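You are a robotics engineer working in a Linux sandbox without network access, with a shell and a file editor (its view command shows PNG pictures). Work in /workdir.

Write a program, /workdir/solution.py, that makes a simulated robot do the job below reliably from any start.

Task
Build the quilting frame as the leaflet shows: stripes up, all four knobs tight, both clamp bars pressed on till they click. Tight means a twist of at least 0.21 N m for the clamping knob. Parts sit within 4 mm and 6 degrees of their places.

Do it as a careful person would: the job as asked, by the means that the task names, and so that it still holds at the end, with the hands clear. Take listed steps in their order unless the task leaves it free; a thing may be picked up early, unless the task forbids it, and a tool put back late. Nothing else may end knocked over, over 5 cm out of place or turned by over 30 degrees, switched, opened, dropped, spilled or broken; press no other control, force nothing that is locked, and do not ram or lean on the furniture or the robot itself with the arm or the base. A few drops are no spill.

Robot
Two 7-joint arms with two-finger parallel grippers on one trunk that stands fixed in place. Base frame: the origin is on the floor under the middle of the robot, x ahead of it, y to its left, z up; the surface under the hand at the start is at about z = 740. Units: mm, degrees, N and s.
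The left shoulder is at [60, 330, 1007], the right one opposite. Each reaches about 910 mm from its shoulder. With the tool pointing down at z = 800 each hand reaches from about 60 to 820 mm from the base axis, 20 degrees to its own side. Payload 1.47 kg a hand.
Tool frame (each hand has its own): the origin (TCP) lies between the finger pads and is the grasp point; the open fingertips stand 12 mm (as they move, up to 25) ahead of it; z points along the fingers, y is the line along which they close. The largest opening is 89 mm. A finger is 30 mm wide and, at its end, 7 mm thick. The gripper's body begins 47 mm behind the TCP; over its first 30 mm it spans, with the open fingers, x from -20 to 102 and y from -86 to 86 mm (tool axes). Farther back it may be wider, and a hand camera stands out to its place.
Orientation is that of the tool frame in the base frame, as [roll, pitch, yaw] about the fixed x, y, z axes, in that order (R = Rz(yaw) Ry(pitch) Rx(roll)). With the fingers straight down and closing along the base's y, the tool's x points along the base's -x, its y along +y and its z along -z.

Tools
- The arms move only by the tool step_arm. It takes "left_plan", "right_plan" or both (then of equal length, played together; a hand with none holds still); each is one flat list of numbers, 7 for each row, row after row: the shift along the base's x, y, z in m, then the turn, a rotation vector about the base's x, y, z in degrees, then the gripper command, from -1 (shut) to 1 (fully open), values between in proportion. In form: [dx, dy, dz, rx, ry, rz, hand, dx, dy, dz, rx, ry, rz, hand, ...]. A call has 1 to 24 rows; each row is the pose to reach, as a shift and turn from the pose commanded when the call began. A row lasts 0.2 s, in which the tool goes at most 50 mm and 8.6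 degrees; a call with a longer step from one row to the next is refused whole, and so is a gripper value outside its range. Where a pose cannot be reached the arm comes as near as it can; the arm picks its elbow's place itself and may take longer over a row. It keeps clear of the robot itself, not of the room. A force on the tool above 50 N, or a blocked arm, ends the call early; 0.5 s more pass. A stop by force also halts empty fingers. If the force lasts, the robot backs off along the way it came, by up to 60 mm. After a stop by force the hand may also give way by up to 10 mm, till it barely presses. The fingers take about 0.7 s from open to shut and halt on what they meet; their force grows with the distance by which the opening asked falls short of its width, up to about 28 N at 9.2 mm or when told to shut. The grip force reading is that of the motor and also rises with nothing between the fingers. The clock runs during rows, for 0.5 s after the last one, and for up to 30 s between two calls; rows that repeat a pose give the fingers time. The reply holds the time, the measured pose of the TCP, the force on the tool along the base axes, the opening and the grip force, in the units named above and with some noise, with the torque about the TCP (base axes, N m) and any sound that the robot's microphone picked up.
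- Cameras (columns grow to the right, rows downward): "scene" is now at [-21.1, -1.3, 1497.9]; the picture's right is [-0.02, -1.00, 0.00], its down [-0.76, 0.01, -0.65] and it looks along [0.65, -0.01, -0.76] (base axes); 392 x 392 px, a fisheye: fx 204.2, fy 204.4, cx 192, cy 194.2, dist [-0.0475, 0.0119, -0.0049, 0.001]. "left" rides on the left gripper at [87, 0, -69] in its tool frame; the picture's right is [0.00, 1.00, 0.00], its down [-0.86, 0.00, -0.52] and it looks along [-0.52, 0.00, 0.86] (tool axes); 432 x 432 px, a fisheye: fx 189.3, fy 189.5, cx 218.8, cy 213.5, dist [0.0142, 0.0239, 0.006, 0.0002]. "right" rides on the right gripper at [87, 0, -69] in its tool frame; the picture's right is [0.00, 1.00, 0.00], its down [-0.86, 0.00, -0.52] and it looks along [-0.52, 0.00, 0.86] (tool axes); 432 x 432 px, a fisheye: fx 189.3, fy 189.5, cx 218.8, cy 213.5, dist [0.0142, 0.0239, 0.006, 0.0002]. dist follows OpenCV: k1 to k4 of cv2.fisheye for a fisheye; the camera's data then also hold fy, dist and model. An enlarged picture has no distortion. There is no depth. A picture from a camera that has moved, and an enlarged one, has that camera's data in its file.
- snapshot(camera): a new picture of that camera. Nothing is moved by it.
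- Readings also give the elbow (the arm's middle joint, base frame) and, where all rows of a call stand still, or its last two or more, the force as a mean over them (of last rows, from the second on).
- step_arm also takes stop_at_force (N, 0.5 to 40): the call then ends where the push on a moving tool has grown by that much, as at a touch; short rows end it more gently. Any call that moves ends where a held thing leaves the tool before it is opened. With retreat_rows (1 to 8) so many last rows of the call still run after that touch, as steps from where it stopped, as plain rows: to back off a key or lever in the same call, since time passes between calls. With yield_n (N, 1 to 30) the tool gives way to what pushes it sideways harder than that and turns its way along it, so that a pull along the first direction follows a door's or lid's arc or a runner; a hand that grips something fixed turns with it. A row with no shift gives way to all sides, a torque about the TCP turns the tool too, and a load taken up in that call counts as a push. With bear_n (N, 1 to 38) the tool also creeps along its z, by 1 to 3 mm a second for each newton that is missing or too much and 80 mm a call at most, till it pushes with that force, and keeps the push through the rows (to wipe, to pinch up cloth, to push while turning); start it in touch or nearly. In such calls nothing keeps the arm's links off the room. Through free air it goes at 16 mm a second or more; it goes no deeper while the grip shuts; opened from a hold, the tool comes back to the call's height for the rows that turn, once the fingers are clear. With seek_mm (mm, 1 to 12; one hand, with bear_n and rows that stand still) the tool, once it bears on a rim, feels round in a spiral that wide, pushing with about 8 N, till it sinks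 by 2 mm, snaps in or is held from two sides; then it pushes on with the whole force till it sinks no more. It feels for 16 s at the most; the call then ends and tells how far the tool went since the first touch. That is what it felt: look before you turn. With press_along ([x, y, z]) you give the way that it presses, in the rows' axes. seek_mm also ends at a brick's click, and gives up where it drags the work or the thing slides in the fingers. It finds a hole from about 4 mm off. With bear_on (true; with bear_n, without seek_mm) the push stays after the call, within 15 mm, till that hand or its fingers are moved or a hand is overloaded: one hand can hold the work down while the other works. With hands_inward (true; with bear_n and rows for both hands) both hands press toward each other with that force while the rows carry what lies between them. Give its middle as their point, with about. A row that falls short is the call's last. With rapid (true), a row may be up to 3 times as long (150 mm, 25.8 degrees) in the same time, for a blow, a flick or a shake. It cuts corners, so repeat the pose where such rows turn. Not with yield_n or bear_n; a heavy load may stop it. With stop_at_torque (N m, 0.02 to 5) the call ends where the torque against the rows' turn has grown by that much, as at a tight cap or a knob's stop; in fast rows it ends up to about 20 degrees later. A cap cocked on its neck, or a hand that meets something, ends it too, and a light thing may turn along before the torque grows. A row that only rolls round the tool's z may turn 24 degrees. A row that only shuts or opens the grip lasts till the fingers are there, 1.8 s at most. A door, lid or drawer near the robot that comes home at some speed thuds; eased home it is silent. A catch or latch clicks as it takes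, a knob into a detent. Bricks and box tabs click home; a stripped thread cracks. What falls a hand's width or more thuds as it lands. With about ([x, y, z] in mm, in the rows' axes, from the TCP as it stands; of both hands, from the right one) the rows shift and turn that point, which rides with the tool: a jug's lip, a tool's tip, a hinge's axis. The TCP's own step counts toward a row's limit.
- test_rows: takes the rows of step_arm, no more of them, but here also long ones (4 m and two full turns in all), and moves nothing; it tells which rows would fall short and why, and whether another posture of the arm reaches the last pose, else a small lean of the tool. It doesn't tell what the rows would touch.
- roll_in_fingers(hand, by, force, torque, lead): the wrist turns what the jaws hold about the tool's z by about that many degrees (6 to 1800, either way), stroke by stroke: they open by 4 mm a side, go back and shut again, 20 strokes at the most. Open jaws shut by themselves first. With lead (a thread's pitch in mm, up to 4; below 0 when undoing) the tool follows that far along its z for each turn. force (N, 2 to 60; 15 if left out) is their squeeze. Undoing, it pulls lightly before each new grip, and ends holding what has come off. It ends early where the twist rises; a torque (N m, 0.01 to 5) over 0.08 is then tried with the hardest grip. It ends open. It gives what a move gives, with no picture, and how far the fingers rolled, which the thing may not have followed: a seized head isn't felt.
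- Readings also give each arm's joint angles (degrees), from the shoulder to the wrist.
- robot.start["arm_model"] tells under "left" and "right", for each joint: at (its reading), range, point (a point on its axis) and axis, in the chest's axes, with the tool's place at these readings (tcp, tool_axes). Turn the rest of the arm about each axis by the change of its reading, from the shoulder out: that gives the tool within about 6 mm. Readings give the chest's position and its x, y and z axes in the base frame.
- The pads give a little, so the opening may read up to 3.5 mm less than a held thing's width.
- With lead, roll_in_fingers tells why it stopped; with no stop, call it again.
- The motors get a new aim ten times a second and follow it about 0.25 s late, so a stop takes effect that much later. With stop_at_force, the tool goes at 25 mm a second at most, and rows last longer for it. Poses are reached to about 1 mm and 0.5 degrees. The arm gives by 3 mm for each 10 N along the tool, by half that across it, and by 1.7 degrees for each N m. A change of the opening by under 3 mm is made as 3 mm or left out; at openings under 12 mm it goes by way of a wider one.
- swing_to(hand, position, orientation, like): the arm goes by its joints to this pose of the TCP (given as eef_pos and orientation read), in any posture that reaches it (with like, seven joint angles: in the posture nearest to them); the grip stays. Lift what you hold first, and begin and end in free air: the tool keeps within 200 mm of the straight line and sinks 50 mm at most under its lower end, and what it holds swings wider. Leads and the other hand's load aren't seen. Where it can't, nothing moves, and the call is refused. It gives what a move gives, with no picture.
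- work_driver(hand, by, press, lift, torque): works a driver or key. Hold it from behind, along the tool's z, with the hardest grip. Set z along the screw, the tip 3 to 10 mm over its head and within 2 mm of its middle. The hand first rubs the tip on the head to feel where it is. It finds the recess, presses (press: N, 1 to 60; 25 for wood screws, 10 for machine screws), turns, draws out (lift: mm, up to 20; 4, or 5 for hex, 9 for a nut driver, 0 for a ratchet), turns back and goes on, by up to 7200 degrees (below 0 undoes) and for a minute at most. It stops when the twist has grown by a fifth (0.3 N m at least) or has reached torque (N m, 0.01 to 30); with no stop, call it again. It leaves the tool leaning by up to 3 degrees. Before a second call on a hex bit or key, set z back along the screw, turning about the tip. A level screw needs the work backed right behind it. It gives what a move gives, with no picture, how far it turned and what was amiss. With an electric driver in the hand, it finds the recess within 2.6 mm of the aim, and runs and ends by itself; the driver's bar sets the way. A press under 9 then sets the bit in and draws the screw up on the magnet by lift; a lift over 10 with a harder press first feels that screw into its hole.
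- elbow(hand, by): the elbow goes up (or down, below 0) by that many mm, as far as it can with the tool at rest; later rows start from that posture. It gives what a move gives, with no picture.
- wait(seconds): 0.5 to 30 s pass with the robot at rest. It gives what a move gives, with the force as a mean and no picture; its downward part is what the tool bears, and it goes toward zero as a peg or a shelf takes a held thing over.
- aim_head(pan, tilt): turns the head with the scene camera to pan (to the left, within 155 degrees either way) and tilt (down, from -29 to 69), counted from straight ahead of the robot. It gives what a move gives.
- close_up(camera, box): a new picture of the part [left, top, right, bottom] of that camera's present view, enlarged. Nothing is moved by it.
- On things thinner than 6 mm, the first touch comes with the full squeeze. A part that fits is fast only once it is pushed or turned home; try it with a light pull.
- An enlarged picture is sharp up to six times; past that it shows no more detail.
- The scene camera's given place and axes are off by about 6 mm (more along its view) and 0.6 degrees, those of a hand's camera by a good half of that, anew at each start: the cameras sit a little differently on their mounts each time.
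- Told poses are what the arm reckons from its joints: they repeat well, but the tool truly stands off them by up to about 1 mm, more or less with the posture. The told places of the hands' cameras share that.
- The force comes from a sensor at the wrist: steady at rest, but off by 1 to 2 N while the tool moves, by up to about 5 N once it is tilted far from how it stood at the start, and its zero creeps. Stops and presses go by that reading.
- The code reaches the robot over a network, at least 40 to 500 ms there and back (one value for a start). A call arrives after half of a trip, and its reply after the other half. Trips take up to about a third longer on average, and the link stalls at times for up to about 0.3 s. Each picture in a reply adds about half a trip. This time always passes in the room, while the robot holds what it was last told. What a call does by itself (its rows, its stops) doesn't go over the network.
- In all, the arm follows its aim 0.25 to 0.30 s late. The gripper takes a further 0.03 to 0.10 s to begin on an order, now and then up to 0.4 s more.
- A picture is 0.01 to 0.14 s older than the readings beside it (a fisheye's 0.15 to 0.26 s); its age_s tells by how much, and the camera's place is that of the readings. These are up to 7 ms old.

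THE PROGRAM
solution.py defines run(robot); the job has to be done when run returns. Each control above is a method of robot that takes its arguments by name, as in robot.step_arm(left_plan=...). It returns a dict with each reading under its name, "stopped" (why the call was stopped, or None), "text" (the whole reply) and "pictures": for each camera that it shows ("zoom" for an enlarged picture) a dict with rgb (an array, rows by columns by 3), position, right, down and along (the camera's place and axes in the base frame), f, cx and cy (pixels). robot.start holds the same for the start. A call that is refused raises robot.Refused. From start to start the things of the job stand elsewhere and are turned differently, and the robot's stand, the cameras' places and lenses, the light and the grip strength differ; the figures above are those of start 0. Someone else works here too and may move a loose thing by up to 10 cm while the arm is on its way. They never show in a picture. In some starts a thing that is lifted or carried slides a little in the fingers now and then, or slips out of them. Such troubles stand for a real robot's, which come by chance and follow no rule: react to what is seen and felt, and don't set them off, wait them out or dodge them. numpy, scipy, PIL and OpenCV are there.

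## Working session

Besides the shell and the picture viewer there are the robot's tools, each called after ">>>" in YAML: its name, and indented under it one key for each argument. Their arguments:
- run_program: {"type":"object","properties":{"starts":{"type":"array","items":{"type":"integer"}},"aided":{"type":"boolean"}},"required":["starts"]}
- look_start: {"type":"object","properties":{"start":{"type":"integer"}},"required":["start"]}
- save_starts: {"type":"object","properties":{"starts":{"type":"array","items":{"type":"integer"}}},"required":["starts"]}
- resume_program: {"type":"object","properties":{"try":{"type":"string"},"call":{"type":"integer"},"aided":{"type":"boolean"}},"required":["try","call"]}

Start 0 reads:
time_s: 0.0
left_eef_pos: [452.4, 98.0, 1022.7]
left_orientation: [180.0, 0.1, 180.0]
left_ft_force: [0.0, 0.0, 0.0]
left_wrist_torque: [0.0, 0.0, 0.0]
left_opening: 88.8
left_gripper_force: 0.1
left_joint angles: [27.3, -4.3, 3.2, 112.6, 0.2, 71.7, -149.5]
left_elbow: [85.0, 313.9, 1302.9]
right_eef_pos: [467.5, -290.7, 1034.0]
right_orientation: [-180.0, 0.0, -179.9]
right_ft_force: [0.0, 0.0, 0.0]
right_wrist_torque: [0.0, 0.0, 0.0]
right_opening: 88.8
right_gripper_force: 0.0
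right_joint angles: [66.9, -23.9, -51.8, 119.3, -19.1, 76.7, -157.9]
right_elbow: [63.0, -428.0, 1288.0]
chest position: [-0.1, -0.1, 1006.9]
chest axes: [[1.0, 0.0004, 0.0], [-0.0004, 1.0, 0.0], [0.0, 0.0, 1.0]]
head pan, tilt: [-0.9, 49.8]
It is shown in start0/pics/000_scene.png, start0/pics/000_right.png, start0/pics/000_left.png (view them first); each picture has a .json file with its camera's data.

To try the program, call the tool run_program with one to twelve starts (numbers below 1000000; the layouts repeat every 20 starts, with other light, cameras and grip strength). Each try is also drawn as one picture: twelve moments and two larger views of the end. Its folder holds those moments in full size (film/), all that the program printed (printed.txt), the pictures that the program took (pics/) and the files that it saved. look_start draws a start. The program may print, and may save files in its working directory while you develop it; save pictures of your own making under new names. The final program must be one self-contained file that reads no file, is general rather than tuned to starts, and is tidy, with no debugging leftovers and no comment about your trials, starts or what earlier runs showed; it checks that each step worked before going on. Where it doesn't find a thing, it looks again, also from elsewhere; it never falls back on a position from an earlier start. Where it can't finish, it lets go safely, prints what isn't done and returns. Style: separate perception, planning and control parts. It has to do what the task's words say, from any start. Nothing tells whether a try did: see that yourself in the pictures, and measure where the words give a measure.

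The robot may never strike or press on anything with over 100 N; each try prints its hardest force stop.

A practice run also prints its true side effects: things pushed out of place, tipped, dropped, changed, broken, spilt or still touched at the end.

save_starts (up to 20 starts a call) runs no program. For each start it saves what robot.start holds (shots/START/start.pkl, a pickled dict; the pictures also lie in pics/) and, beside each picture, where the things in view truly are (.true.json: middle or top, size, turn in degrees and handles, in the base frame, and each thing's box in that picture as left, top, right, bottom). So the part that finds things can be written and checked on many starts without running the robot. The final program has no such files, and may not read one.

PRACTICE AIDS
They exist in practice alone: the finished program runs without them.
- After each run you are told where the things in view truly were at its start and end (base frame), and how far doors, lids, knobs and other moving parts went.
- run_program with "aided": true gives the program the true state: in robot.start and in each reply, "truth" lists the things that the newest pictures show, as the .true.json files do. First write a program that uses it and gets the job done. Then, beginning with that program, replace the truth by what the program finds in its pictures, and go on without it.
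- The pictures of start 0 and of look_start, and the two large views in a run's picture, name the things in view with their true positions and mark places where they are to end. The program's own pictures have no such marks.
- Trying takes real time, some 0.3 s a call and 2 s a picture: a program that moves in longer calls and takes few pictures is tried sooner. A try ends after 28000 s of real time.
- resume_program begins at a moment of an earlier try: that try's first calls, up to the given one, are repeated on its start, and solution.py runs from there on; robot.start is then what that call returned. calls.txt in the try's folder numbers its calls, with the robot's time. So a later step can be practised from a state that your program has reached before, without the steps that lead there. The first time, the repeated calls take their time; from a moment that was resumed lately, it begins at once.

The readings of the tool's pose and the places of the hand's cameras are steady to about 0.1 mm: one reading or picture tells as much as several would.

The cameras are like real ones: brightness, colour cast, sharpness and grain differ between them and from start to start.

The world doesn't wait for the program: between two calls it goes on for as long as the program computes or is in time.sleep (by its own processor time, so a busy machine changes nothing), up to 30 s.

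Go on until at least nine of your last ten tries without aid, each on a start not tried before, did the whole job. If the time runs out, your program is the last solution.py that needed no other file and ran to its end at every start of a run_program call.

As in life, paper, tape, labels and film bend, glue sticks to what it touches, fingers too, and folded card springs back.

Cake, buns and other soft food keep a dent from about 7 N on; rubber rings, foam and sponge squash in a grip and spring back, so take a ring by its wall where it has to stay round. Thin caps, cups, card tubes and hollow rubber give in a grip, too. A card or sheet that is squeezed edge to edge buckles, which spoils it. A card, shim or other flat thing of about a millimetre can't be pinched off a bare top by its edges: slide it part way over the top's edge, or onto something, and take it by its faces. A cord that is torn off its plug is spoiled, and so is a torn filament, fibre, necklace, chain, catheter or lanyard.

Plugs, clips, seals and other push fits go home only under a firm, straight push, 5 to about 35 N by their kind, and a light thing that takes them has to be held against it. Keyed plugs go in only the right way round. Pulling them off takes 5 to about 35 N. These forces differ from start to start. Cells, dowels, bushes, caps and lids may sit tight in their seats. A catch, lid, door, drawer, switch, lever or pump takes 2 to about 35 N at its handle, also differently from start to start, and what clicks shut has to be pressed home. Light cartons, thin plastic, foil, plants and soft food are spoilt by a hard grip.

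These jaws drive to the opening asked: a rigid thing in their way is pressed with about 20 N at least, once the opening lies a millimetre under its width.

```bash
cd /workdir; ls -laR . | head -50; cat start0/pics/*.json; nproc; free -g; python3 -c "import cv2, scipy, numpy; print(cv2.__version__, scipy.__version__, numpy.__version__)"
```

```text
.:
total 16
drwxr-xr-x  4 agent agent 4096 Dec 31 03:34 .
drwxr-xr-x 22 root  root  4096 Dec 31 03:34 ..
drwxr-xr-x  2 agent agent 4096 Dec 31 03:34 pics
drwxr-xr-x  3 agent agent 4096 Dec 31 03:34 start0

./pics:
total 8
drwxr-xr-x 2 agent agent 4096 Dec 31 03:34 .
drwxr-xr-x 4 agent agent 4096 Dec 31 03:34 ..

./start0:
total 12
drwxr-xr-x 3 agent agent 4096 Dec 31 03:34 .
drwxr-xr-x 4 agent agent 4096 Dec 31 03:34 ..
drwxr-xr-x 2 agent agent 4096 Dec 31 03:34 pics

./start0/pics:
total 752
drwxr-xr-x 2 agent agent   4096 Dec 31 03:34 .
drwxr-xr-x 3 agent agent   4096 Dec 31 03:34 ..
-rw-r--r-- 1 agent agent    265 Jan  1  1970 000_left.json
-rw-r--r-- 1 agent agent 247271 Jan  1  1970 000_left.png
-rw-r--r-- 1 agent agent    269 Jan  1  1970 000_right.json
-rw-r--r-- 1 agent agent 271800 Jan  1  1970 000_right.png
-rw-r--r-- 1 agent agent    272 Jan  1  1970 000_scene.json
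-rw-r--r-- 1 agent agent 223432 Jan  1  1970 000_scene.png
{"position": [365.6, 97.9, 1091.9], "right": [-0.0004, 1.0, 0.0007], "down": [0.8547, -0.0001, 0.519], "along": [0.519, 0.0008, -0.8547], "f": 189.3, "cx": 218.8, "cy": 213.5, "fy": 189.5, "dist": [0.0142, 0.0239, 0.006, 0.0002], "model": "fisheye", "age_s": 0.235}{"position": [381.1, -291.7, 1103.1], "right": [-0.0009, 1.0, -0.0004], "down": [0.8554, 0.0009, 0.5179], "along": [0.5179, 0.0001, -0.8554], "f": 189.3, "cx": 218.8, "cy": 213.5, "fy": 189.5, "dist": [0.0142, 0.0239, 0.006, 0.0002], "model": "fisheye", "age_s": 0.215}{"position": [-21.1, -1.3, 1497.9], "right": [-0.0151, -0.9999, 0.0], "down": [-0.7636, 0.0115, -0.6456], "along": [0.6456, -0.0097, -0.7637], "f": 204.2, "cx": 192.0, "cy": 194.2, "fy": 204.4, "dist": [-0.0475, 0.0119, -0.0049, 0.001], "model": "fisheye", "age_s": 0.232}2
               total        used        free      shared  buff/cache   available
Mem:               3           0           3           0           0           3
Swap:              0           0           0
4.12.0 1.16.1 2.3.5
```

View /workdir/start0/pics/000_scene.png

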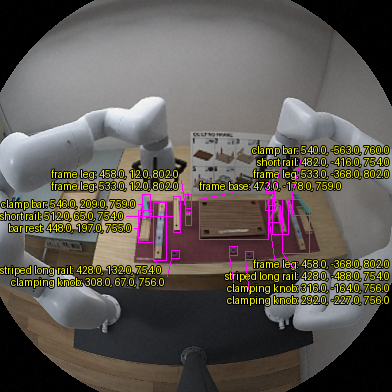

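View /workdir/start0/pics/000_right.png

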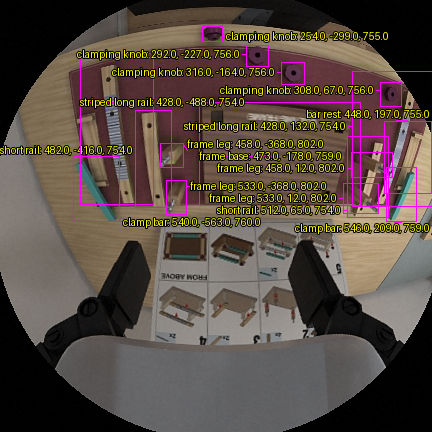

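View /workdir/start0/pics/000_left.png

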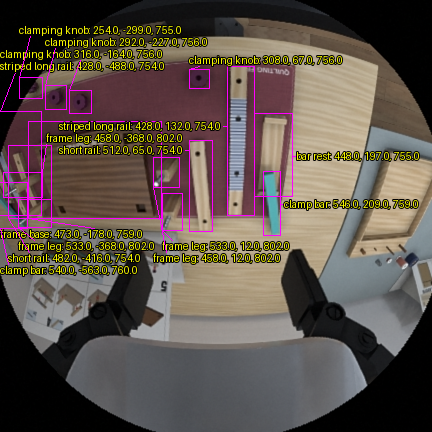

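>>> save_starts:
  starts: [0,1,2,3,4,5,6,7,8,9,10,11,12,13,14,15,16,17,18,19]

```text
shots/0: start.pkl, pics/000_scene.true.json, pics/000_right.true.json, pics/000_left.true.json
shots/1: start.pkl, pics/000_scene.true.json, pics/000_right.true.json, pics/000_left.true.json
shots/2: start.pkl, pics/000_scene.true.json, pics/000_right.true.json, pics/000_left.true.json
shots/3: start.pkl, pics/000_scene.true.json, pics/000_right.true.json, pics/000_left.true.json
shots/4: start.pkl, pics/000_scene.true.json, pics/000_right.true.json, pics/000_left.true.json
shots/5: start.pkl, pics/000_scene.true.json, pics/000_right.true.json, pics/000_left.true.json
shots/6: start.pkl, pics/000_scene.true.json, pics/000_right.true.json, pics/000_left.true.json
shots/7: start.pkl, pics/000_scene.true.json, pics/000_right.true.json, pics/000_left.true.json
shots/8: start.pkl, pics/000_scene.true.json, pics/000_right.true.json, pics/000_left.true.json
shots/9: start.pkl, pics/000_scene.true.json, pics/000_right.true.json, pics/000_left.true.json
shots/10: start.pkl, pics/000_scene.true.json, pics/000_right.true.json, pics/000_left.true.json
shots/11: start.pkl, pics/000_scene.true.json, pics/000_right.true.json, pics/000_left.true.json
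shots/12: start.pkl, pics/000_scene.true.json, pics/000_right.true.json, pics/000_left.true.json
shots/13: start.pkl, pics/000_scene.true.json, pics/000_right.true.json, pics/000_left.true.json
shots/14: start.pkl, pics/000_scene.true.json, pics/000_right.true.json, pics/000_left.true.json
shots/15: start.pkl, pics/000_scene.true.json, pics/000_right.true.json, pics/000_left.true.json
shots/16: start.pkl, pics/000_scene.true.json, pics/000_right.true.json, pics/000_left.true.json
shots/17: start.pkl, pics/000_scene.true.json, pics/000_right.true.json, pics/000_left.true.json
shots/18: start.pkl, pics/000_scene.true.json, pics/000_right.true.json, pics/000_left.true.json
shots/19: start.pkl, pics/000_scene.true.json, pics/000_right.true.json, pics/000_left.true.json
```

```bash
cd /workdir; ls shots shots/0 shots/0/pics; cat shots/0/pics/*scene.true.json; python3 -c "
import pickle
s=pickle.load(open('shots/0/start.pkl','rb'))
for k,v in s.items():
    if k!='pictures': print(k,v)
print({k:{a:(b.shape if hasattr(b,'shape') else b) for a,b in v.items()} for k,v in s['pictures'].items()})
"
```

```text
shots:
0
1
10
11
12
13
14
15
16
17
18
19
2
3
4
5
6
7
8
9

shots/0:
pics
start.pkl

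shots/0/pics:
000_left.json
000_left.png
000_left.true.json
000_right.json
000_right.png
000_right.true.json
000_scene.json
000_scene.png
000_scene.true.json
{"time_s": 0.0, "things": [{"name": "frame base", "centre": [473.0, -178.0, 759.0], "size": [280.0, 190.0, 22.0], "yaw": -90.0, "tilt": 0, "foot_top_z": [748.0, 770.0], "box": [199, 199, 268, 239]}, {"name": "frame leg", "centre": [533.0, 12.0, 802.0], "size": [20.0, 20.0, 109.0], "yaw": -90.0, "tilt": 0, "foot_top_z": [748.0, 857.0], "box": [185, 194, 191, 212]}, {"name": "frame leg", "centre": [533.0, -368.0, 802.0], "size": [20.0, 20.0, 109.0], "yaw": -90.0, "tilt": 0, "foot_top_z": [748.0, 857.0], "box": [265, 192, 274, 210]}, {"name": "frame leg", "centre": [458.0, 12.0, 802.0], "size": [20.0, 20.0, 109.0], "yaw": -90.0, "tilt": 0, "foot_top_z": [748.0, 857.0], "box": [185, 208, 191, 225]}, {"name": "frame leg", "centre": [458.0, -368.0, 802.0], "size": [20.0, 20.0, 109.0], "yaw": -90.0, "tilt": 0, "foot_top_z": [748.0, 857.0], "box": [269, 205, 280, 222]}, {"name": "short rail", "centre": [512.0, 65.0, 754.0], "size": [190.0, 26.0, 12.0], "yaw": -177.0, "tilt": 0, "foot_top_z": [748.0, 760.0], "box": [173, 196, 180, 232]}, {"name": "striped long rail", "centre": [428.0, 132.0, 754.0], "size": [280.0, 26.0, 12.0], "yaw": 0.0, "tilt": 0, "foot_top_z": [748.0, 760.0], "box": [153, 202, 166, 260]}, {"name": "short rail", "centre": [482.0, -416.0, 754.0], "size": [190.0, 26.0, 12.0], "yaw": -1.0, "tilt": 0, "foot_top_z": [748.0, 760.0], "box": [272, 199, 288, 234]}, {"name": "striped long rail", "centre": [428.0, -488.0, 754.0], "size": [280.0, 26.0, 12.0], "yaw": 0.0, "tilt": 0, "foot_top_z": [748.0, 760.0], "box": [282, 199, 309, 253]}, {"name": "clamping knob", "centre": [308.0, 67.0, 756.0], "size": [30.0, 30.0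, 17.0], "yaw": 63.0, "tilt": 0, "foot_top_z": [748.0, 765.0], "box": [171, 250, 179, 258]}, {"name": "clamping knob", "centre": [316.0, -164.0, 756.0], "size": [30.0, 30.0, 17.0], "yaw": 20.0, "tilt": 0, "foot_top_z": [748.0, 765.0], "box": [229, 246, 237, 255]}, {"name": "clamping knob", "centre": [292.0, -227.0, 756.0], "size": [30.0, 30.0, 17.0], "yaw": -34.0, "tilt": 0, "foot_top_z": [748.0, 765.0], "box": [245, 251, 253, 259]}, {"name": "clamping knob", "centre": [254.0, -299.0, 755.0], "size": [30.0, 30.0, 17.0], "yaw": -85.0, "tilt": 90, "foot_top_z": [735.0, 775.0]}, {"name": "clamp bar", "centre": [546.0, 209.0, 759.0], "size": [165.0, 20.0, 20.0], "yaw": 16.0, "tilt": 11, "foot_top_z": [734.0, 785.0], "box": [142, 194, 150, 219]}, {"name": "clamp bar", "centre": [540.0, -563.0, 760.0], "size": [165.0, 20.0, 20.0], "yaw": -173.0, "tilt": 12, "foot_top_z": [733.0, 788.0], "box": [292, 193, 311, 215]}, {"name": "bar rest", "centre": [448.0, 197.0, 755.0], "size": [40.0, 160.0, 14.0], "yaw": -90.0, "tilt": 0, "foot_top_z": [748.0, 762.0], "box": [138, 210, 153, 242]}]}stopped None
text time_s: 0.0
left_eef_pos: [452.4, 98.0, 1022.7]
left_orientation: [180.0, 0.1, 180.0]
left_ft_force: [0.0, 0.0, 0.0]
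left_wrist_torque: [0.0, 0.0, 0.0]
left_opening: 88.8
left_gripper_force: 0.1
left_joint angles: [27.3, -4.3, 3.2, 112.6, 0.2, 71.7, -149.5]
left_elbow: [85.0, 313.9, 1302.9]
right_eef_pos: [467.5, -290.7, 1034.0]
right_orientation: [-180.0, 0.0, -179.9]
right_ft_force: [0.0, 0.0, 0.0]
right_wrist_torque: [0.0, 0.0, 0.0]
right_opening: 88.8
right_gripper_force: 0.0
right_joint angles: [66.9, -23.9, -51.8, 119.3, -19.1, 76.7, -157.9]
right_elbow: [63.0, -428.0, 1288.0]
chest position: [-0.1, -0.1, 1006.9]
chest axes: [[1.0, 0.0004, 0.0], [-0.0004, 1.0, 0.0], [0.0, 0.0, 1.0]]
head pan, tilt: [-0.9, 49.8]
time_s 0.0
left_eef_pos [452.4, 98.0, 1022.7]
left_orientation [180.0, 0.1, 180.0]
left_ft_force [0.0, 0.0, 0.0]
left_wrist_torque [0.0, 0.0, 0.0]
left_opening 88.8
left_gripper_force 0.1
left_joint angles [27.3, -4.3, 3.2, 112.6, 0.2, 71.7, -149.5]
left_elbow [85.0, 313.9, 1302.9]
right_eef_pos [467.5, -290.7, 1034.0]
right_orientation [-180.0, 0.0, -179.9]
right_ft_force [0.0, 0.0, 0.0]
right_wrist_torque [0.0, 0.0, 0.0]
right_opening 88.8
right_gripper_force 0.0
right_joint angles [66.9, -23.9, -51.8, 119.3, -19.1, 76.7, -157.9]
right_elbow [63.0, -428.0, 1288.0]
chest position [-0.1, -0.1, 1006.9]
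chest axes [[1.0, 0.0004, 0.0], [-0.0004, 1.0, 0.0], [0.0, 0.0, 1.0]]
head pan, tilt [-0.9, 49.8]
arm_model {'left': {'at': [27.32, -4.32, 3.2, 112.56, 0.18, 71.67, -149.53], 'range': [[-175.0, 175.0], [-116.0, 118.0], [-175.0, 175.0], [-3.0, 181.0], [-175.0, 175.0], [-95.0, 178.0], [-175.0, 175.0]], 'point': [[60.0, 330.0, 0.0], [60.0, 330.0, 0.0], [40.4, 340.1, 292.2], [85.5, 313.5, 296.1], [386.7, 136.1, 262.4], [386.7, 136.1, 262.4], [452.4, 97.7, 165.5]], 'axis': [[0.0, 0.0, -1.0], [0.459, 0.8884, 0.0], [0.0669, -0.0345, -0.9972], [0.5078, 0.8615, 0.0042], [-0.8188, 0.4811, 0.3132], [0.507, 0.862, 0.0013], [-0.0018, -0.0005, 1.0]], 'slides': [False, False, False, False, False, False, False], 'tcp': [452.6, 97.7, 15.7], 'tool_axes': [[-1.0, -0.0002, -0.0018], [-0.0002, 1.0, 0.0005], [0.0018, 0.0005, -1.0]]}, 'right': {'at': [66.92, -23.87, -51.81, 119.32, -19.11, 76.72, -157.86], 'range': [[-175.0, 175.0], [-116.0, 118.0], [-175.0, 175.0], [-3.0, 181.0], [-175.0, 175.0], [-95.0, 178.0], [-175.0, 175.0]], 'point': [[60.0, -330.0, 0.0], [60.0, -330.0, 0.0], [13.5, -439.1, 267.9], [63.1, -427.9, 281.1], [397.0, -319.3, 273.7], [397.0, -319.3, 273.7], [467.4, -290.6, 176.7]], 'axis': [[0.0, 0.0, 1.0], [-0.92, 0.3919, 0.0], [-0.1586, -0.3723, 0.9145], [-0.2871, 0.9036, 0.318], [0.9013, 0.3672, -0.2298], [-0.3774, 0.926, -0.0005], [0.0002, -0.0005, -1.0]], 'slides': [False, False, False, False, False, False, False], 'tcp': [467.4, -290.7, 26.9], 'tool_axes': [[-1.0, -0.0006, -0.0002], [-0.0006, 1.0, -0.0005], [0.0002, -0.0005, -1.0]]}}
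{'scene': {'position': (3,), 'right': (3,), 'down': (3,), 'along': (3,), 'f': 204.2, 'cx': 192.0, 'cy': 194.2, 'fy': 204.4, 'dist': (4,), 'model': 'fisheye', 'age_s': 0.232, 'rgb': (392, 392, 3)}, 'right': {'position': (3,), 'right': (3,), 'down': (3,), 'along': (3,), 'f': 189.3, 'cx': 218.8, 'cy': 213.5, 'fy': 189.5, 'dist': (4,), 'model': 'fisheye', 'age_s': 0.215, 'rgb': (432, 432, 3)}, 'left': {'position': (3,), 'right': (3,), 'down': (3,), 'along': (3,), 'f': 189.3, 'cx': 218.8, 'cy': 213.5, 'fy': 189.5, 'dist': (4,), 'model': 'fisheye', 'age_s': 0.235, 'rgb': (432, 432, 3)}}
```

```bash
cd /workdir; cat > truths.py <<'E'
import json,sys
def truth(s):
    T={}
    for c in ('scene','left','right'):
        for t in json.load(open(f'shots/{s}/pics/000_{c}.true.json'))['things']:
            T[(t['name'],tuple(t['centre']))]=t
    return [T[k] for k in sorted(T)]
if __name__=='__main__':
  for s in map(int,sys.argv[1:]):
    print('start',s)
    for t in truth(s):
        print('  ',t['name'],t['centre'],t['size'],t['yaw'],t['tilt'],t['foot_top_z'],{k:v for k,v in t.items() if k not in('name','centre','size','yaw','tilt','foot_top_z','box')} or '')
E
python3 truths.py 0 1 2 3
python3 - <<'E'
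import cv2,numpy as np
for n in range(2):
  ims=[cv2.resize(cv2.imread(f'/workdir/shots/{s}/pics/000_scene.png')[90:300,70:340],None,fx=1.8,fy=1.8,interpolation=cv2.INTER_CUBIC) for s in range(n*10,n*10+10)]
  ims+= [ims[0]*0]*2
  cv2.imwrite(f'/workdir/m{n}.png',np.vstack([np.hstack(ims[i:i+3]) for i in range(0,12,3)]))
E
```

```text
start 0
   bar rest [448.0, 197.0, 755.0] [40.0, 160.0, 14.0] -90.0 0 [748.0, 762.0] 
   clamp bar [540.0, -563.0, 760.0] [165.0, 20.0, 20.0] -173.0 12 [733.0, 788.0] 
   clamp bar [546.0, 209.0, 759.0] [165.0, 20.0, 20.0] 16.0 11 [734.0, 785.0] 
   clamping knob [254.0, -299.0, 755.0] [30.0, 30.0, 17.0] -85.0 90 [735.0, 775.0] 
   clamping knob [292.0, -227.0, 756.0] [30.0, 30.0, 17.0] -34.0 0 [748.0, 765.0] 
   clamping knob [308.0, 67.0, 756.0] [30.0, 30.0, 17.0] 63.0 0 [748.0, 765.0] 
   clamping knob [316.0, -164.0, 756.0] [30.0, 30.0, 17.0] 20.0 0 [748.0, 765.0] 
   frame base [473.0, -178.0, 759.0] [280.0, 190.0, 22.0] -90.0 0 [748.0, 770.0] 
   frame leg [458.0, -368.0, 802.0] [20.0, 20.0, 109.0] -90.0 0 [748.0, 857.0] 
   frame leg [458.0, 12.0, 802.0] [20.0, 20.0, 109.0] -90.0 0 [748.0, 857.0] 
   frame leg [533.0, -368.0, 802.0] [20.0, 20.0, 109.0] -90.0 0 [748.0, 857.0] 
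   frame leg [533.0, 12.0, 802.0] [20.0, 20.0, 109.0] -90.0 0 [748.0, 857.0] 
   short rail [482.0, -416.0, 754.0] [190.0, 26.0, 12.0] -1.0 0 [748.0, 760.0] 
   short rail [512.0, 65.0, 754.0] [190.0, 26.0, 12.0] -177.0 0 [748.0, 760.0] 
   striped long rail [428.0, -488.0, 754.0] [280.0, 26.0, 12.0] 0.0 0 [748.0, 760.0] 
   striped long rail [428.0, 132.0, 754.0] [280.0, 26.0, 12.0] 0.0 0 [748.0, 760.0] 
start 1
   bar rest [403.0, 291.0, 755.0] [40.0, 160.0, 14.0] -91.0 0 [748.0, 762.0] 
   clamp bar [438.0, -490.0, 756.0] [165.0, 20.0, 20.0] -24.0 7 [736.0, 776.0] 
   clamp bar [463.0, 307.0, 763.0] [165.0, 20.0, 20.0] -12.0 6 [745.0, 782.0] 
   clamping knob [221.0, -151.0, 756.0] [30.0, 30.0, 17.0] 59.0 0 [748.0, 765.0] 
   clamping knob [231.0, 48.0, 756.0] [30.0, 30.0, 17.0] 28.0 0 [748.0, 765.0] 
   clamping knob [275.0, -210.0, 756.0] [30.0, 30.0, 17.0] 72.0 0 [748.0, 765.0] 
   clamping knob [345.0, -263.0, 756.0] [30.0, 30.0, 17.0] 126.0 0 [748.0, 765.0] 
   frame base [437.0, -65.0, 759.0] [280.0, 190.0, 22.0] 87.0 0 [748.0, 770.0] 
   frame leg [402.0, -274.0, 802.0] [20.0, 20.0, 109.0] -91.0 0 [748.0, 857.0] 
   frame leg [409.0, 105.0, 802.0] [20.0, 20.0, 109.0] -91.0 0 [748.0, 857.0] 
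   frame leg [477.0, -276.0, 802.0] [20.0, 20.0, 109.0] -91.0 0 [748.0, 857.0] 
   frame leg [484.0, 104.0, 802.0] [20.0, 20.0, 109.0] -91.0 0 [748.0, 857.0] 
   short rail [411.0, -335.0, 754.0] [190.0, 26.0, 12.0] -1.0 0 [748.0, 760.0] 
   short rail [420.0, 165.0, 754.0] [190.0, 26.0, 12.0] -1.0 0 [748.0, 760.0] 
   striped long rail [370.0, -394.0, 754.0] [280.0, 26.0, 12.0] -1.0 0 [748.0, 760.0] 
   striped long rail [382.0, 226.0, 754.0] [280.0, 26.0, 12.0] -1.0 0 [748.0, 760.0] 
start 2
   clamp bar [489.0, -506.0, 764.0] [165.0, 20.0, 20.0] 11.0 2 [751.0, 776.0] 
   clamp bar [593.0, 272.0, 760.0] [165.0, 20.0, 20.0] 151.0 13 [733.0, 786.0] 
   clamping knob [376.0, -299.0, 756.0] [30.0, 30.0, 17.0] 42.0 0 [748.0, 765.0] 
   clamping knob [409.0, 47.0, 756.0] [30.0, 30.0, 17.0] -16.0 0 [748.0, 765.0] 
   clamping knob [413.0, -28.0, 756.0] [30.0, 30.0, 17.0] 11.0 0 [748.0, 765.0] 
   clamping knob [429.0, -136.0, 756.0] [30.0, 30.0, 17.0] 176.0 0 [748.0, 765.0] 
   frame base [570.0, -126.0, 759.0] [280.0, 190.0, 22.0] -90.0 0 [748.0, 770.0] 
   frame leg [553.0, -316.0, 802.0] [20.0, 20.0, 109.0] -90.0 0 [748.0, 857.0] 
   frame leg [556.0, 64.0, 802.0] [20.0, 20.0, 109.0] -90.0 0 [748.0, 857.0] 
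   frame leg [628.0, -316.0, 802.0] [20.0, 20.0, 109.0] -90.0 0 [748.0, 857.0] 
   frame leg [631.0, 64.0, 802.0] [20.0, 20.0, 109.0] -90.0 0 [748.0, 857.0] 
   red project board [525.0, -126.0, 744.0] [820.0, 310.0, 8.0] -90.0 0 [740.0, 748.0] 
   short rail [563.0, -376.0, 754.0] [190.0, 26.0, 12.0] 0.0 0 [748.0, 760.0] 
   short rail [566.0, 124.0, 754.0] [190.0, 26.0, 12.0] 0.0 0 [748.0, 760.0] 
   striped long rail [522.0, -436.0, 754.0] [280.0, 26.0, 12.0] 0.0 0 [748.0, 760.0] 
   striped long rail [527.0, 184.0, 754.0] [280.0, 26.0, 12.0] 0.0 0 [748.0, 760.0] 
start 3
   bar rest [534.0, 388.0, 755.0] [40.0, 160.0, 14.0] -88.0 0 [748.0, 762.0] 
   clamp bar [484.0, -418.0, 750.0] [165.0, 20.0, 20.0] 176.0 90 [740.0, 760.0] 
   clamp bar [560.0, 419.0, 756.0] [165.0, 20.0, 20.0] -139.0 7 [736.0, 776.0] 
   clamping knob [384.0, 6.0, 756.0] [30.0, 30.0, 17.0] -78.0 0 [748.0, 765.0] 
   clamping knob [389.0, 60.0, 756.0] [30.0, 30.0, 17.0] 71.0 0 [748.0, 765.0] 
   clamping knob [391.0, 216.0, 756.0] [30.0, 30.0, 17.0] -127.0 0 [748.0, 765.0] 
   clamping knob [406.0, 115.0, 756.0] [30.0, 30.0, 17.0] -6.0 0 [748.0, 765.0] 
   frame base [570.0, 14.0, 759.0] [280.0, 190.0, 22.0] -88.0 0 [748.0, 770.0] 
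   frame leg [549.0, 204.0, 802.0] [20.0, 20.0, 109.0] -88.0 0 [748.0, 857.0] 
   frame leg [560.0, -176.0, 802.0] [20.0, 20.0, 109.0] -88.0 0 [748.0, 857.0] 
   frame leg [624.0, 206.0, 802.0] [20.0, 20.0, 109.0] -88.0 0 [748.0, 857.0] 
   frame leg [635.0, -174.0, 802.0] [20.0, 20.0, 109.0] -88.0 0 [748.0, 857.0] 
   short rail [558.0, 264.0, 754.0] [190.0, 26.0, 12.0] 2.0 0 [748.0, 760.0] 
   short rail [572.0, -236.0, 754.0] [190.0, 26.0, 12.0] 2.0 0 [748.0, 760.0] 
   striped long rail [516.0, 323.0, 754.0] [280.0, 26.0, 12.0] 2.0 0 [748.0, 760.0] 
   striped long rail [533.0, -297.0, 754.0] [280.0, 26.0, 12.0] 2.0 0 [748.0, 760.0] 
```

View /workdir/m0.png

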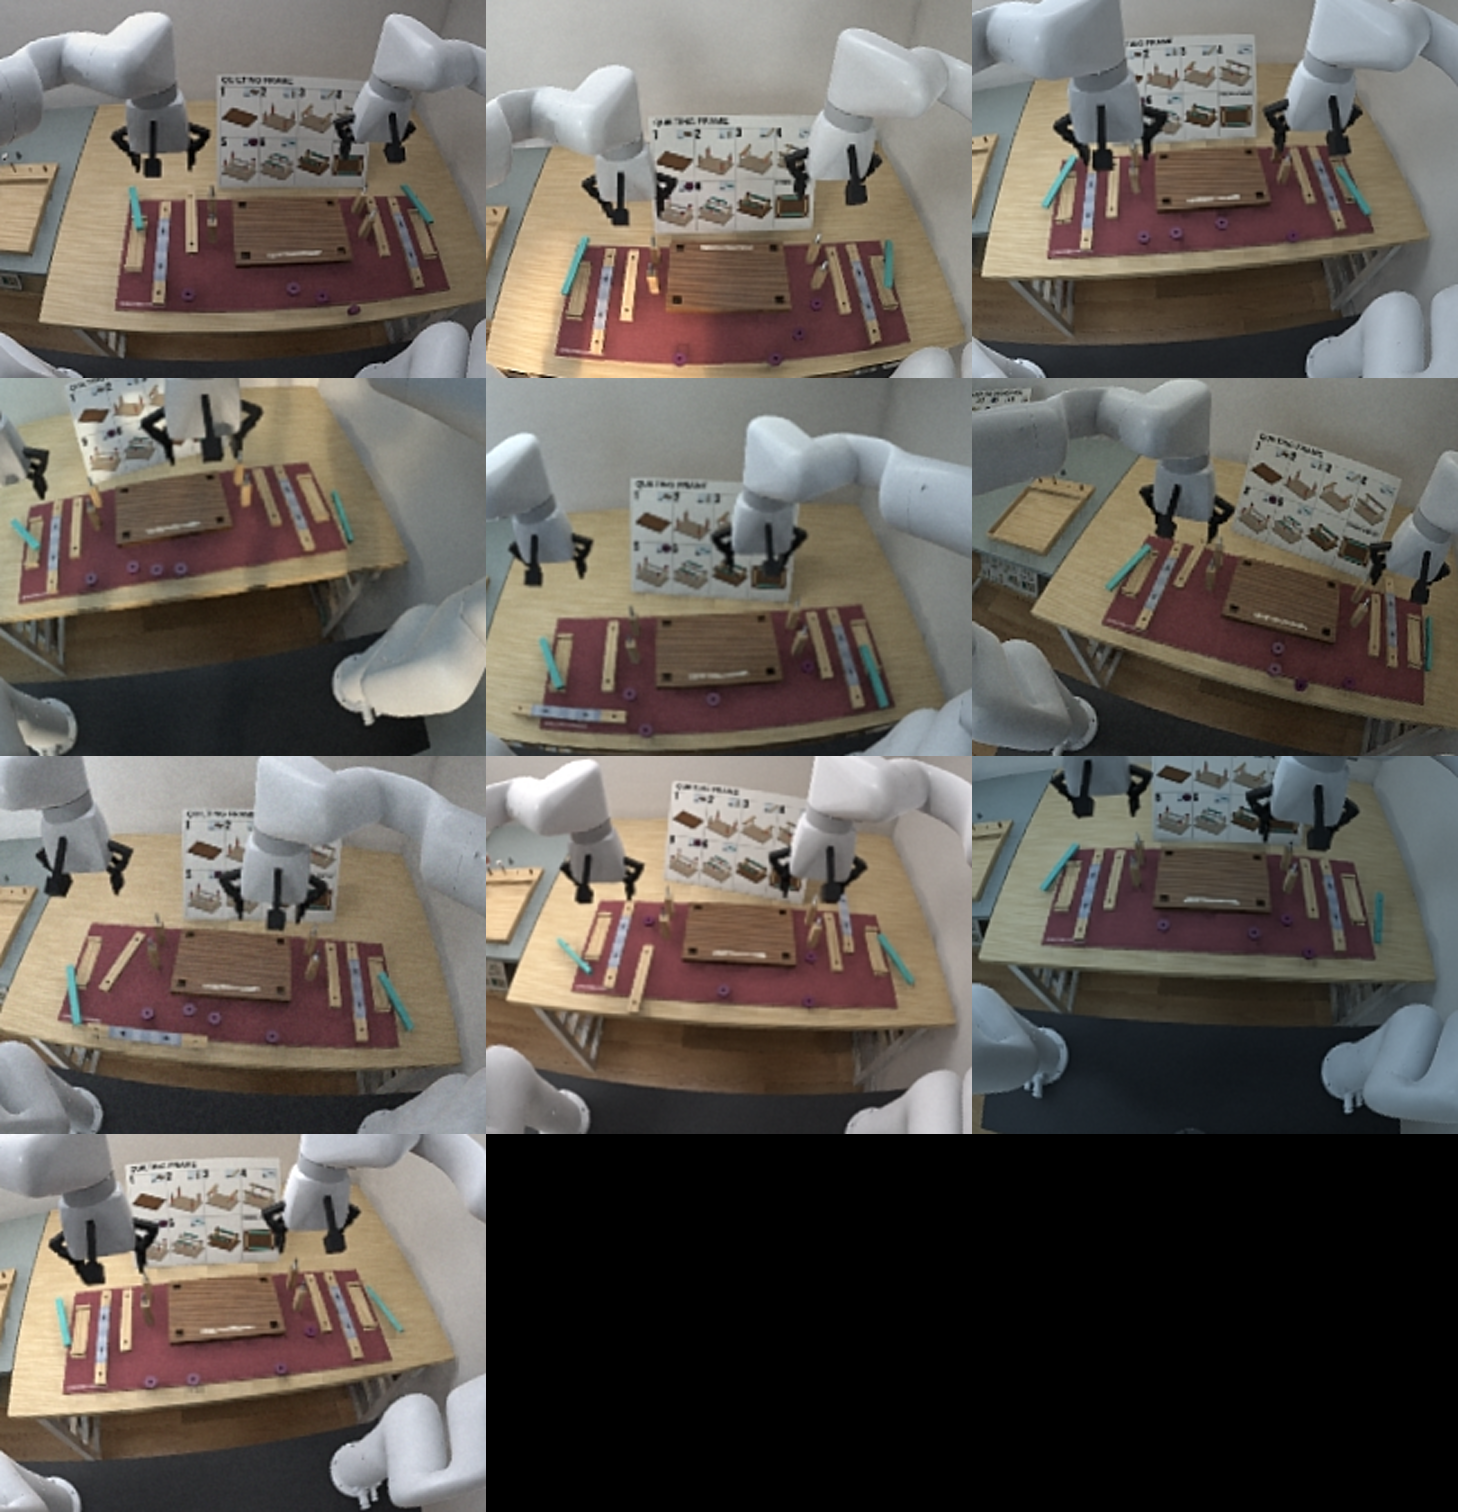

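View /workdir/m1.png

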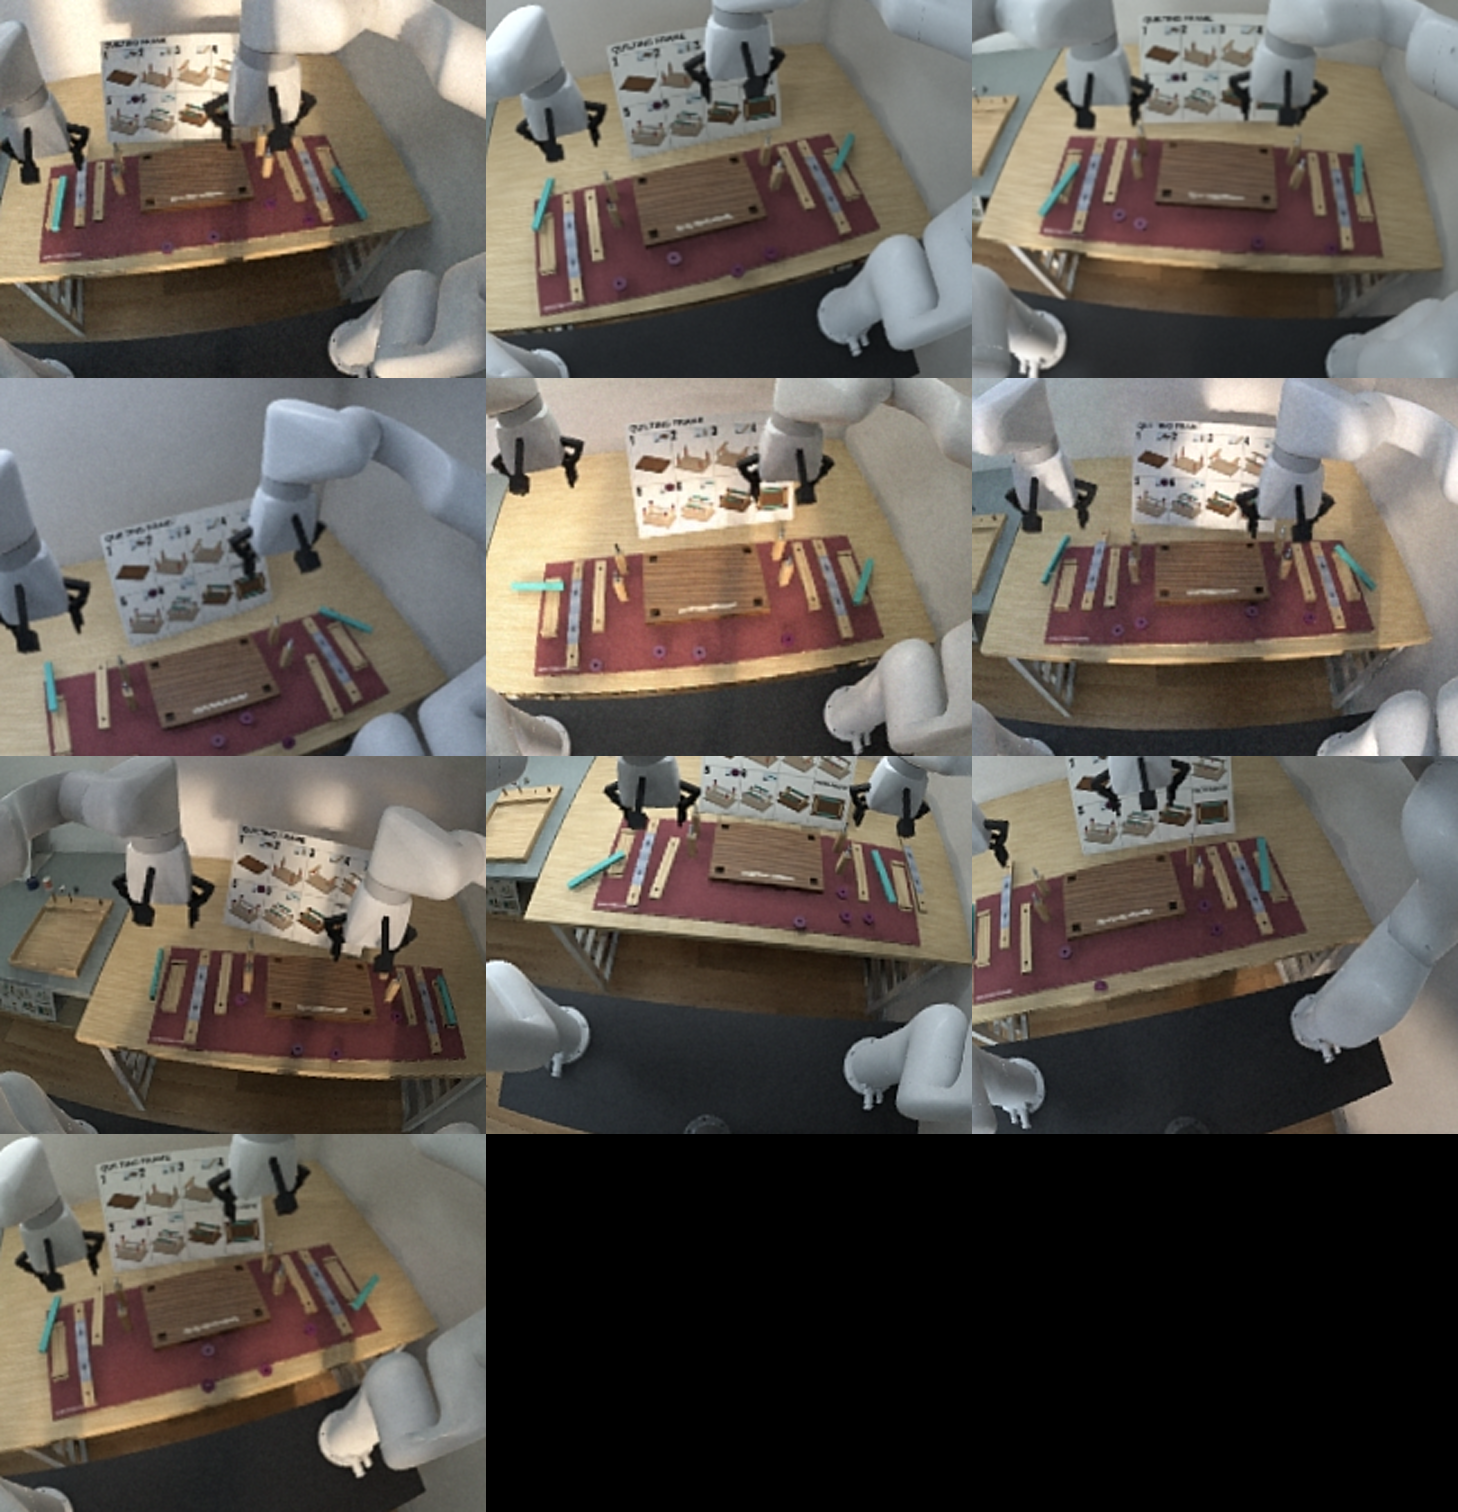

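```bash
cd /workdir; python3 - <<'E'
from truths import truth
import pickle
for s in range(20):
    T=truth(s)
    st=pickle.load(open(f'shots/{s}/start.pkl','rb'))
    print('S',s, 'L',st['left_eef_pos'],'R',st['right_eef_pos'],st['head pan, tilt'],st['chest position'])
    for n in ('frame base','clamp bar','clamping knob','short rail','striped long rail','frame leg'):
        print('   ',n[:12], ' '.join(f"({t['centre'][0]:.0f},{t['centre'][1]:.0f},{t['centre'][2]:.0f} y{t['yaw']:.0f}" + (f" t{t['tilt']}" if t['tilt'] else '')+')' for t in T if t['name']==n))
    o=set(t['name'] for t in T)-{'frame base','clamp bar','clamping knob','short rail','striped long rail','frame leg','bar rest','red project board'}
    if o: print('   other',o)
E
```

```text
S 0 L [452.4, 98.0, 1022.7] R [467.5, -290.7, 1034.0] [-0.9, 49.8] [-0.1, -0.1, 1006.9]
    frame base (473,-178,759 y-90)
    clamp bar (540,-563,760 y-173 t12) (546,209,759 y16 t11)
    clamping kno (254,-299,755 y-85 t90) (292,-227,756 y-34) (308,67,756 y63) (316,-164,756 y20)
    short rail (482,-416,754 y-1) (512,65,754 y-177)
    striped long (428,-488,754 y0) (428,132,754 y0)
    frame leg (458,-368,802 y-90) (458,12,802 y-90) (533,-368,802 y-90) (533,12,802 y-90)
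S 1 L [446.1, 122.5, 992.6] R [408.3, -218.0, 1071.5] [-2.2, 45.4] [-0.0, -0.1, 1007.0]
    frame base (437,-65,759 y87)
    clamp bar (438,-490,756 y-24 t7) (463,307,763 y-12 t6)
    clamping kno (221,-151,756 y59) (231,48,756 y28) (275,-210,756 y72) (345,-263,756 y126)
    short rail (411,-335,754 y-1) (420,165,754 y-1)
    striped long (370,-394,754 y-1) (382,226,754 y-1)
    frame leg (402,-274,802 y-91) (409,105,802 y-91) (477,-276,802 y-91) (484,104,802 y-91)
S 2 L [387.0, 64.0, 1071.4] R [387.3, -252.5, 1070.2] [-5.4, 51.8] [-0.0, -0.1, 1007.1]
    frame base (570,-126,759 y-90)
    clamp bar (489,-506,764 y11 t2) (593,272,760 y151 t13)
    clamping kno (376,-299,756 y42) (409,47,756 y-16) (413,-28,756 y11) (429,-136,756 y176)
    short rail (563,-376,754 y0) (566,124,754 y0)
    striped long (522,-436,754 y0) (527,184,754 y0)
    frame leg (553,-316,802 y-90) (556,64,802 y-90) (628,-316,802 y-90) (631,64,802 y-90)
S 3 L [383.8, 259.1, 1079.1] R [388.7, -56.2, 1099.3] [-9.2, 59.3] [0.1, -0.0, 1007.0]
    frame base (570,14,759 y-88)
    clamp bar (484,-418,750 y176 t90) (560,419,756 y-139 t7)
    clamping kno (384,6,756 y-78) (389,60,756 y71) (391,216,756 y-127) (406,115,756 y-6)
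    short rail (558,264,754 y2) (572,-236,754 y2)
    striped long (516,323,754 y2) (533,-297,754 y2)
    frame leg (549,204,802 y-88) (560,-176,802 y-88) (624,206,802 y-88) (635,-174,802 y-88)
S 4 L [447.5, 255.1, 1008.4] R [446.0, -123.6, 1010.6] [-3.7, 46.8] [-0.1, 0.0, 1007.0]
    frame base (412,-54,759 y-90)
    clamp bar (296,-419,763 y6 t5) (380,346,756 y-151 t8)
    clamping kno (217,107,756 y-63) (284,-37,756 y162) (302,144,756 y12) (346,-260,756 y-93)
    short rail (407,-304,754 y0) (407,196,754 y0)
    striped long (252,292,754 y89) (367,-364,754 y0)
    frame leg (397,-244,802 y-90) (397,136,802 y-90) (472,-244,802 y-90) (472,136,802 y-90)
S 5 L [423.8, 185.8, 1022.2] R [435.5, -228.1, 1010.1] [18.4, 50.2] [0.0, 0.1, 1006.9]
    frame base (518,-37,759 y-89)
    clamp bar (489,370,756 y161 t7) (501,-458,751 y177 t93)
    clamping kno (307,-117,753 y-69 t48) (322,-51,756 y-90) (334,-229,756 y-169) (376,-47,756 y151)
    short rail (516,-287,754 y1) (566,221,754 y175)
    striped long (470,272,754 y1) (542,-336,754 y-177)
    frame leg (501,152,802 y-89) (505,-228,802 y-89) (576,153,802 y-89) (580,-227,802 y-89)
S 6 L [381.0, 262.9, 1101.1] R [390.0, -36.7, 1046.9] [5.2, 53.0] [-0.0, 0.1, 1007.0]
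    frame base (475,24,759 y-90)
    clamp bar (346,402,762 y-157 t4) (394,-388,756 y26 t7)
    clamping kno (288,-75,756 y47) (320,207,756 y-21) (324,54,756 y-173) (339,113,756 y-115)
    short rail (461,302,754 y-18) (469,-226,754 y0)
    striped long (269,206,751 y-90 t25) (429,-286,754 y0)
    frame leg (459,-166,802 y-90) (461,214,802 y-90) (534,-167,802 y-90) (536,213,802 y-90)
S 7 L [472.7, 250.1, 995.4] R [441.4, -139.0, 1056.0] [4.8, 53.2] [0.1, 0.2, 1007.0]
    frame base (573,-28,759 y-90)
    clamp bar (476,397,757 y51 t93) (518,-458,754 y27 t5)
    clamping kno (380,-192,756 y34) (399,7,756 y-19) (507,-209,756 y-17) (599,216,756 y133)
    short rail (424,206,754 y-2) (568,-278,754 y0)
    striped long (528,282,754 y0) (672,-329,754 y176)
    frame leg (558,-218,802 y-90) (558,162,802 y-90) (633,-218,802 y-90) (633,162,802 y-90)
S 8 L [429.4, 173.6, 1078.7] R [366.1, -138.4, 1093.3] [3.2, 61.4] [0.0, -0.1, 1007.0]
    frame base (527,-23,759 y-90)
    clamp bar (456,-470,750 y165 t180) (561,392,754 y156 t5)
    clamping kno (332,-249,756 y-26) (376,-120,756 y-34) (385,89,756 y-130) (418,-202,756 y-79)
    short rail (521,227,754 y0) (524,-273,754 y0)
    striped long (481,287,754 y0) (484,-333,754 y0)
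    frame leg (511,167,802 y-90) (513,-213,802 y-90) (586,168,802 y-90) (588,-212,802 y-90)
S 9 L [377.2, 102.9, 1090.6] R [403.1, -227.1, 1078.4] [-7.4, 55.1] [-0.0, -0.1, 1007.0]
    frame base (516,-103,759 y-92)
    clamp bar (459,-543,748 y-164 t45) (537,327,750 y16)
    clamping kno (324,-207,756 y31) (325,-6,756 y43) (330,90,756 y-14) (414,-304,756 y133)
    short rail (505,-352,754 y-2) (518,147,754 y-2)
    striped long (463,-411,754 y-2) (480,208,754 y-2)
    frame leg (496,-292,802 y-92) (506,88,802 y-92) (571,-294,802 y-92) (581,86,802 y-92)
S 10 L [409.1, 216.7, 1032.2] R [366.5, -139.0, 1086.9] [-8.9, 52.6] [-0.1, -0.1, 1006.9]
    frame base (563,-45,759 y-90)
    clamp bar (445,-436,762 y13 t5) (524,312,764 y177)
    clamping kno (364,39,756 y60) (375,-70,756 y31) (385,-305,756 y111) (446,-220,756 y-21)
    short rail (545,-297,754 y-177) (557,205,754 y0)
    striped long (520,-355,754 y0) (591,258,754 y2)
    frame leg (547,145,802 y-90) (549,-235,802 y-90) (622,145,802 y-90) (624,-235,802 y-90)
S 11 L [439.1, 144.6, 999.0] R [433.3, -163.8, 1059.0] [-12.3, 56.5] [0.1, 0.1, 1007.1]
    frame base (415,-82,759 y-88)
    clamp bar (463,-494,756 y134 t7) (483,297,758 y-11 t10)
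    clamping kno (217,-128,756 y33) (240,-208,756 y142) (241,121,756 y-42) (275,-2,756 y-70)
    short rail (401,167,754 y2) (419,-332,754 y2)
    striped long (358,226,754 y2) (382,-394,754 y2)
    frame leg (393,107,802 y-88) (407,-273,802 y-88) (468,110,802 y-88) (482,-270,802 y-88)
S 12 L [422.4, 189.1, 1023.6] R [451.0, -102.7, 1025.0] [4.0, 56.6] [-0.0, 0.1, 1007.0]
    frame base (505,-19,759 y-89)
    clamp bar (422,360,764 y-18 t2) (552,-392,764 y-13)
    clamping kno (318,-285,756 y178) (327,-114,756 y-21) (350,146,756 y-110) (369,197,756 y167)
    short rail (497,231,754 y1) (502,-269,754 y1)
    striped long (457,291,754 y1) (463,-329,754 y1)
    frame leg (488,171,802 y-89) (492,-209,802 y-89) (563,172,802 y-89) (567,-208,802 y-89)
S 13 L [376.1, 109.1, 1100.6] R [407.5, -276.9, 1100.8] [-18.8, 40.6] [-0.2, 0.0, 1007.0]
    frame base (423,-163,759 y-89)
    clamp bar (478,-577,754 y-135 t5) (500,225,758 y-174 t9)
    clamping kno (211,-21,753 y-93 t48) (214,-274,753 y-87 t48) (266,-131,756 y86) (299,-208,756 y-7)
    short rail (315,-415,754 y-5) (456,95,754 y-5)
    striped long (262,183,754 y91) (383,-473,754 y1)
    frame leg (405,27,802 y-89) (411,-353,802 y-89) (480,28,802 y-89) (486,-352,802 y-89)
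S 14 L [450.3, 221.0, 1089.9] R [420.3, -194.1, 1038.6] [-5.4, 55.4] [0.3, 0.1, 1006.9]
    frame base (418,-52,759 y-90)
    clamp bar (373,-452,757 y-38 t9) (452,368,756 y81 t32)
    clamping kno (233,200,756 y-102) (243,-24,756 y-166) (249,-219,756 y-45) (254,60,756 y137)
    short rail (413,-302,754 y0) (413,198,754 y0)
    striped long (373,258,754 y0) (374,-362,754 y0)
    frame leg (403,-242,802 y-90) (403,138,802 y-90) (478,-242,802 y-90) (478,138,802 y-90)
S 15 L [449.2, 222.5, 1058.0] R [428.4, -174.2, 1046.8] [-1.9, 49.9] [-0.0, 0.2, 1007.0]
    frame base (564,-71,759 y-89)
    clamp bar (565,-480,757 y-147 t9) (614,346,757 y-15 t102)
    clamping kno (390,150,756 y-49) (411,96,756 y177) (412,-306,756 y90) (435,-163,756 y93)
    short rail (555,179,754 y1) (563,-321,754 y1)
    striped long (524,-382,754 y1) (590,229,754 y177)
    frame leg (546,118,802 y-89) (552,-261,802 y-89) (621,120,802 y-89) (627,-260,802 y-89)
S 16 L [431.2, 170.2, 1077.6] R [425.1, -182.4, 1037.1] [8.1, 46.5] [-0.1, -0.0, 1006.8]
    frame base (558,-169,759 y-88)
    clamp bar (546,-545,764 y2) (553,257,750 y-174 t90)
    clamping kno (367,-203,756 y-92) (372,-112,756 y103) (485,-375,756 y-92) (495,31,756 y-61)
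    short rail (545,81,754 y2) (561,-419,754 y2)
    striped long (503,139,754 y2) (523,-480,754 y2)
    frame leg (537,20,802 y-88) (550,-360,802 y-88) (612,23,802 y-88) (624,-357,802 y-88)
S 17 L [435.7, 156.1, 997.4] R [481.9, -275.8, 1007.6] [6.2, 64.7] [-0.1, 0.1, 1007.1]
    frame base (563,-80,759 y-91)
    clamp bar (475,348,756 y127 t7) (547,-396,758 y10)
    clamping kno (376,-157,756 y83) (407,-274,756 y56) (411,-334,756 y27) (473,-270,756 y-172)
    short rail (500,171,754 y-6) (555,-330,754 y-1)
    striped long (521,231,754 y-1) (603,-511,746 y2)
    frame leg (546,-270,802 y-91) (550,110,802 y-91) (621,-270,802 y-91) (625,110,802 y-91)
S 18 L [386.9, 253.7, 1056.9] R [459.4, -51.8, 1038.6] [-12.8, 63.8] [0.0, -0.1, 1007.1]
    frame base (468,30,759 y-89)
    clamp bar (472,449,750 y-177) (476,-337,763 y165 t1)
    clamping kno (248,106,755 y84 t90) (319,-169,756 y-90) (340,177,756 y105) (386,-158,756 y103)
    short rail (409,277,754 y180) (465,-221,754 y1)
    striped long (426,-281,754 y1) (531,336,754 y0)
    frame leg (451,219,802 y-89) (455,-161,802 y-89) (526,220,802 y-89) (530,-160,802 y-89)
S 19 L [444.4, 128.8, 999.2] R [407.0, -219.6, 1085.5] [-16.4, 57.4] [-0.1, 0.2, 1006.9]
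    frame base (473,-128,759 y-90)
    clamp bar (388,-547,759 y123 t18) (522,262,764 y-18)
    clamping kno (264,-212,752 y-58 t33) (265,-82,753 y144 t37) (326,-350,756 y118) (341,-104,756 y-44)
    short rail (468,-378,754 y0) (527,131,754 y-8)
    striped long (428,-438,754 y0) (428,182,754 y0)
    frame leg (458,-318,802 y-90) (458,62,802 y-90) (533,-318,802 y-90) (533,62,802 y-90)
```

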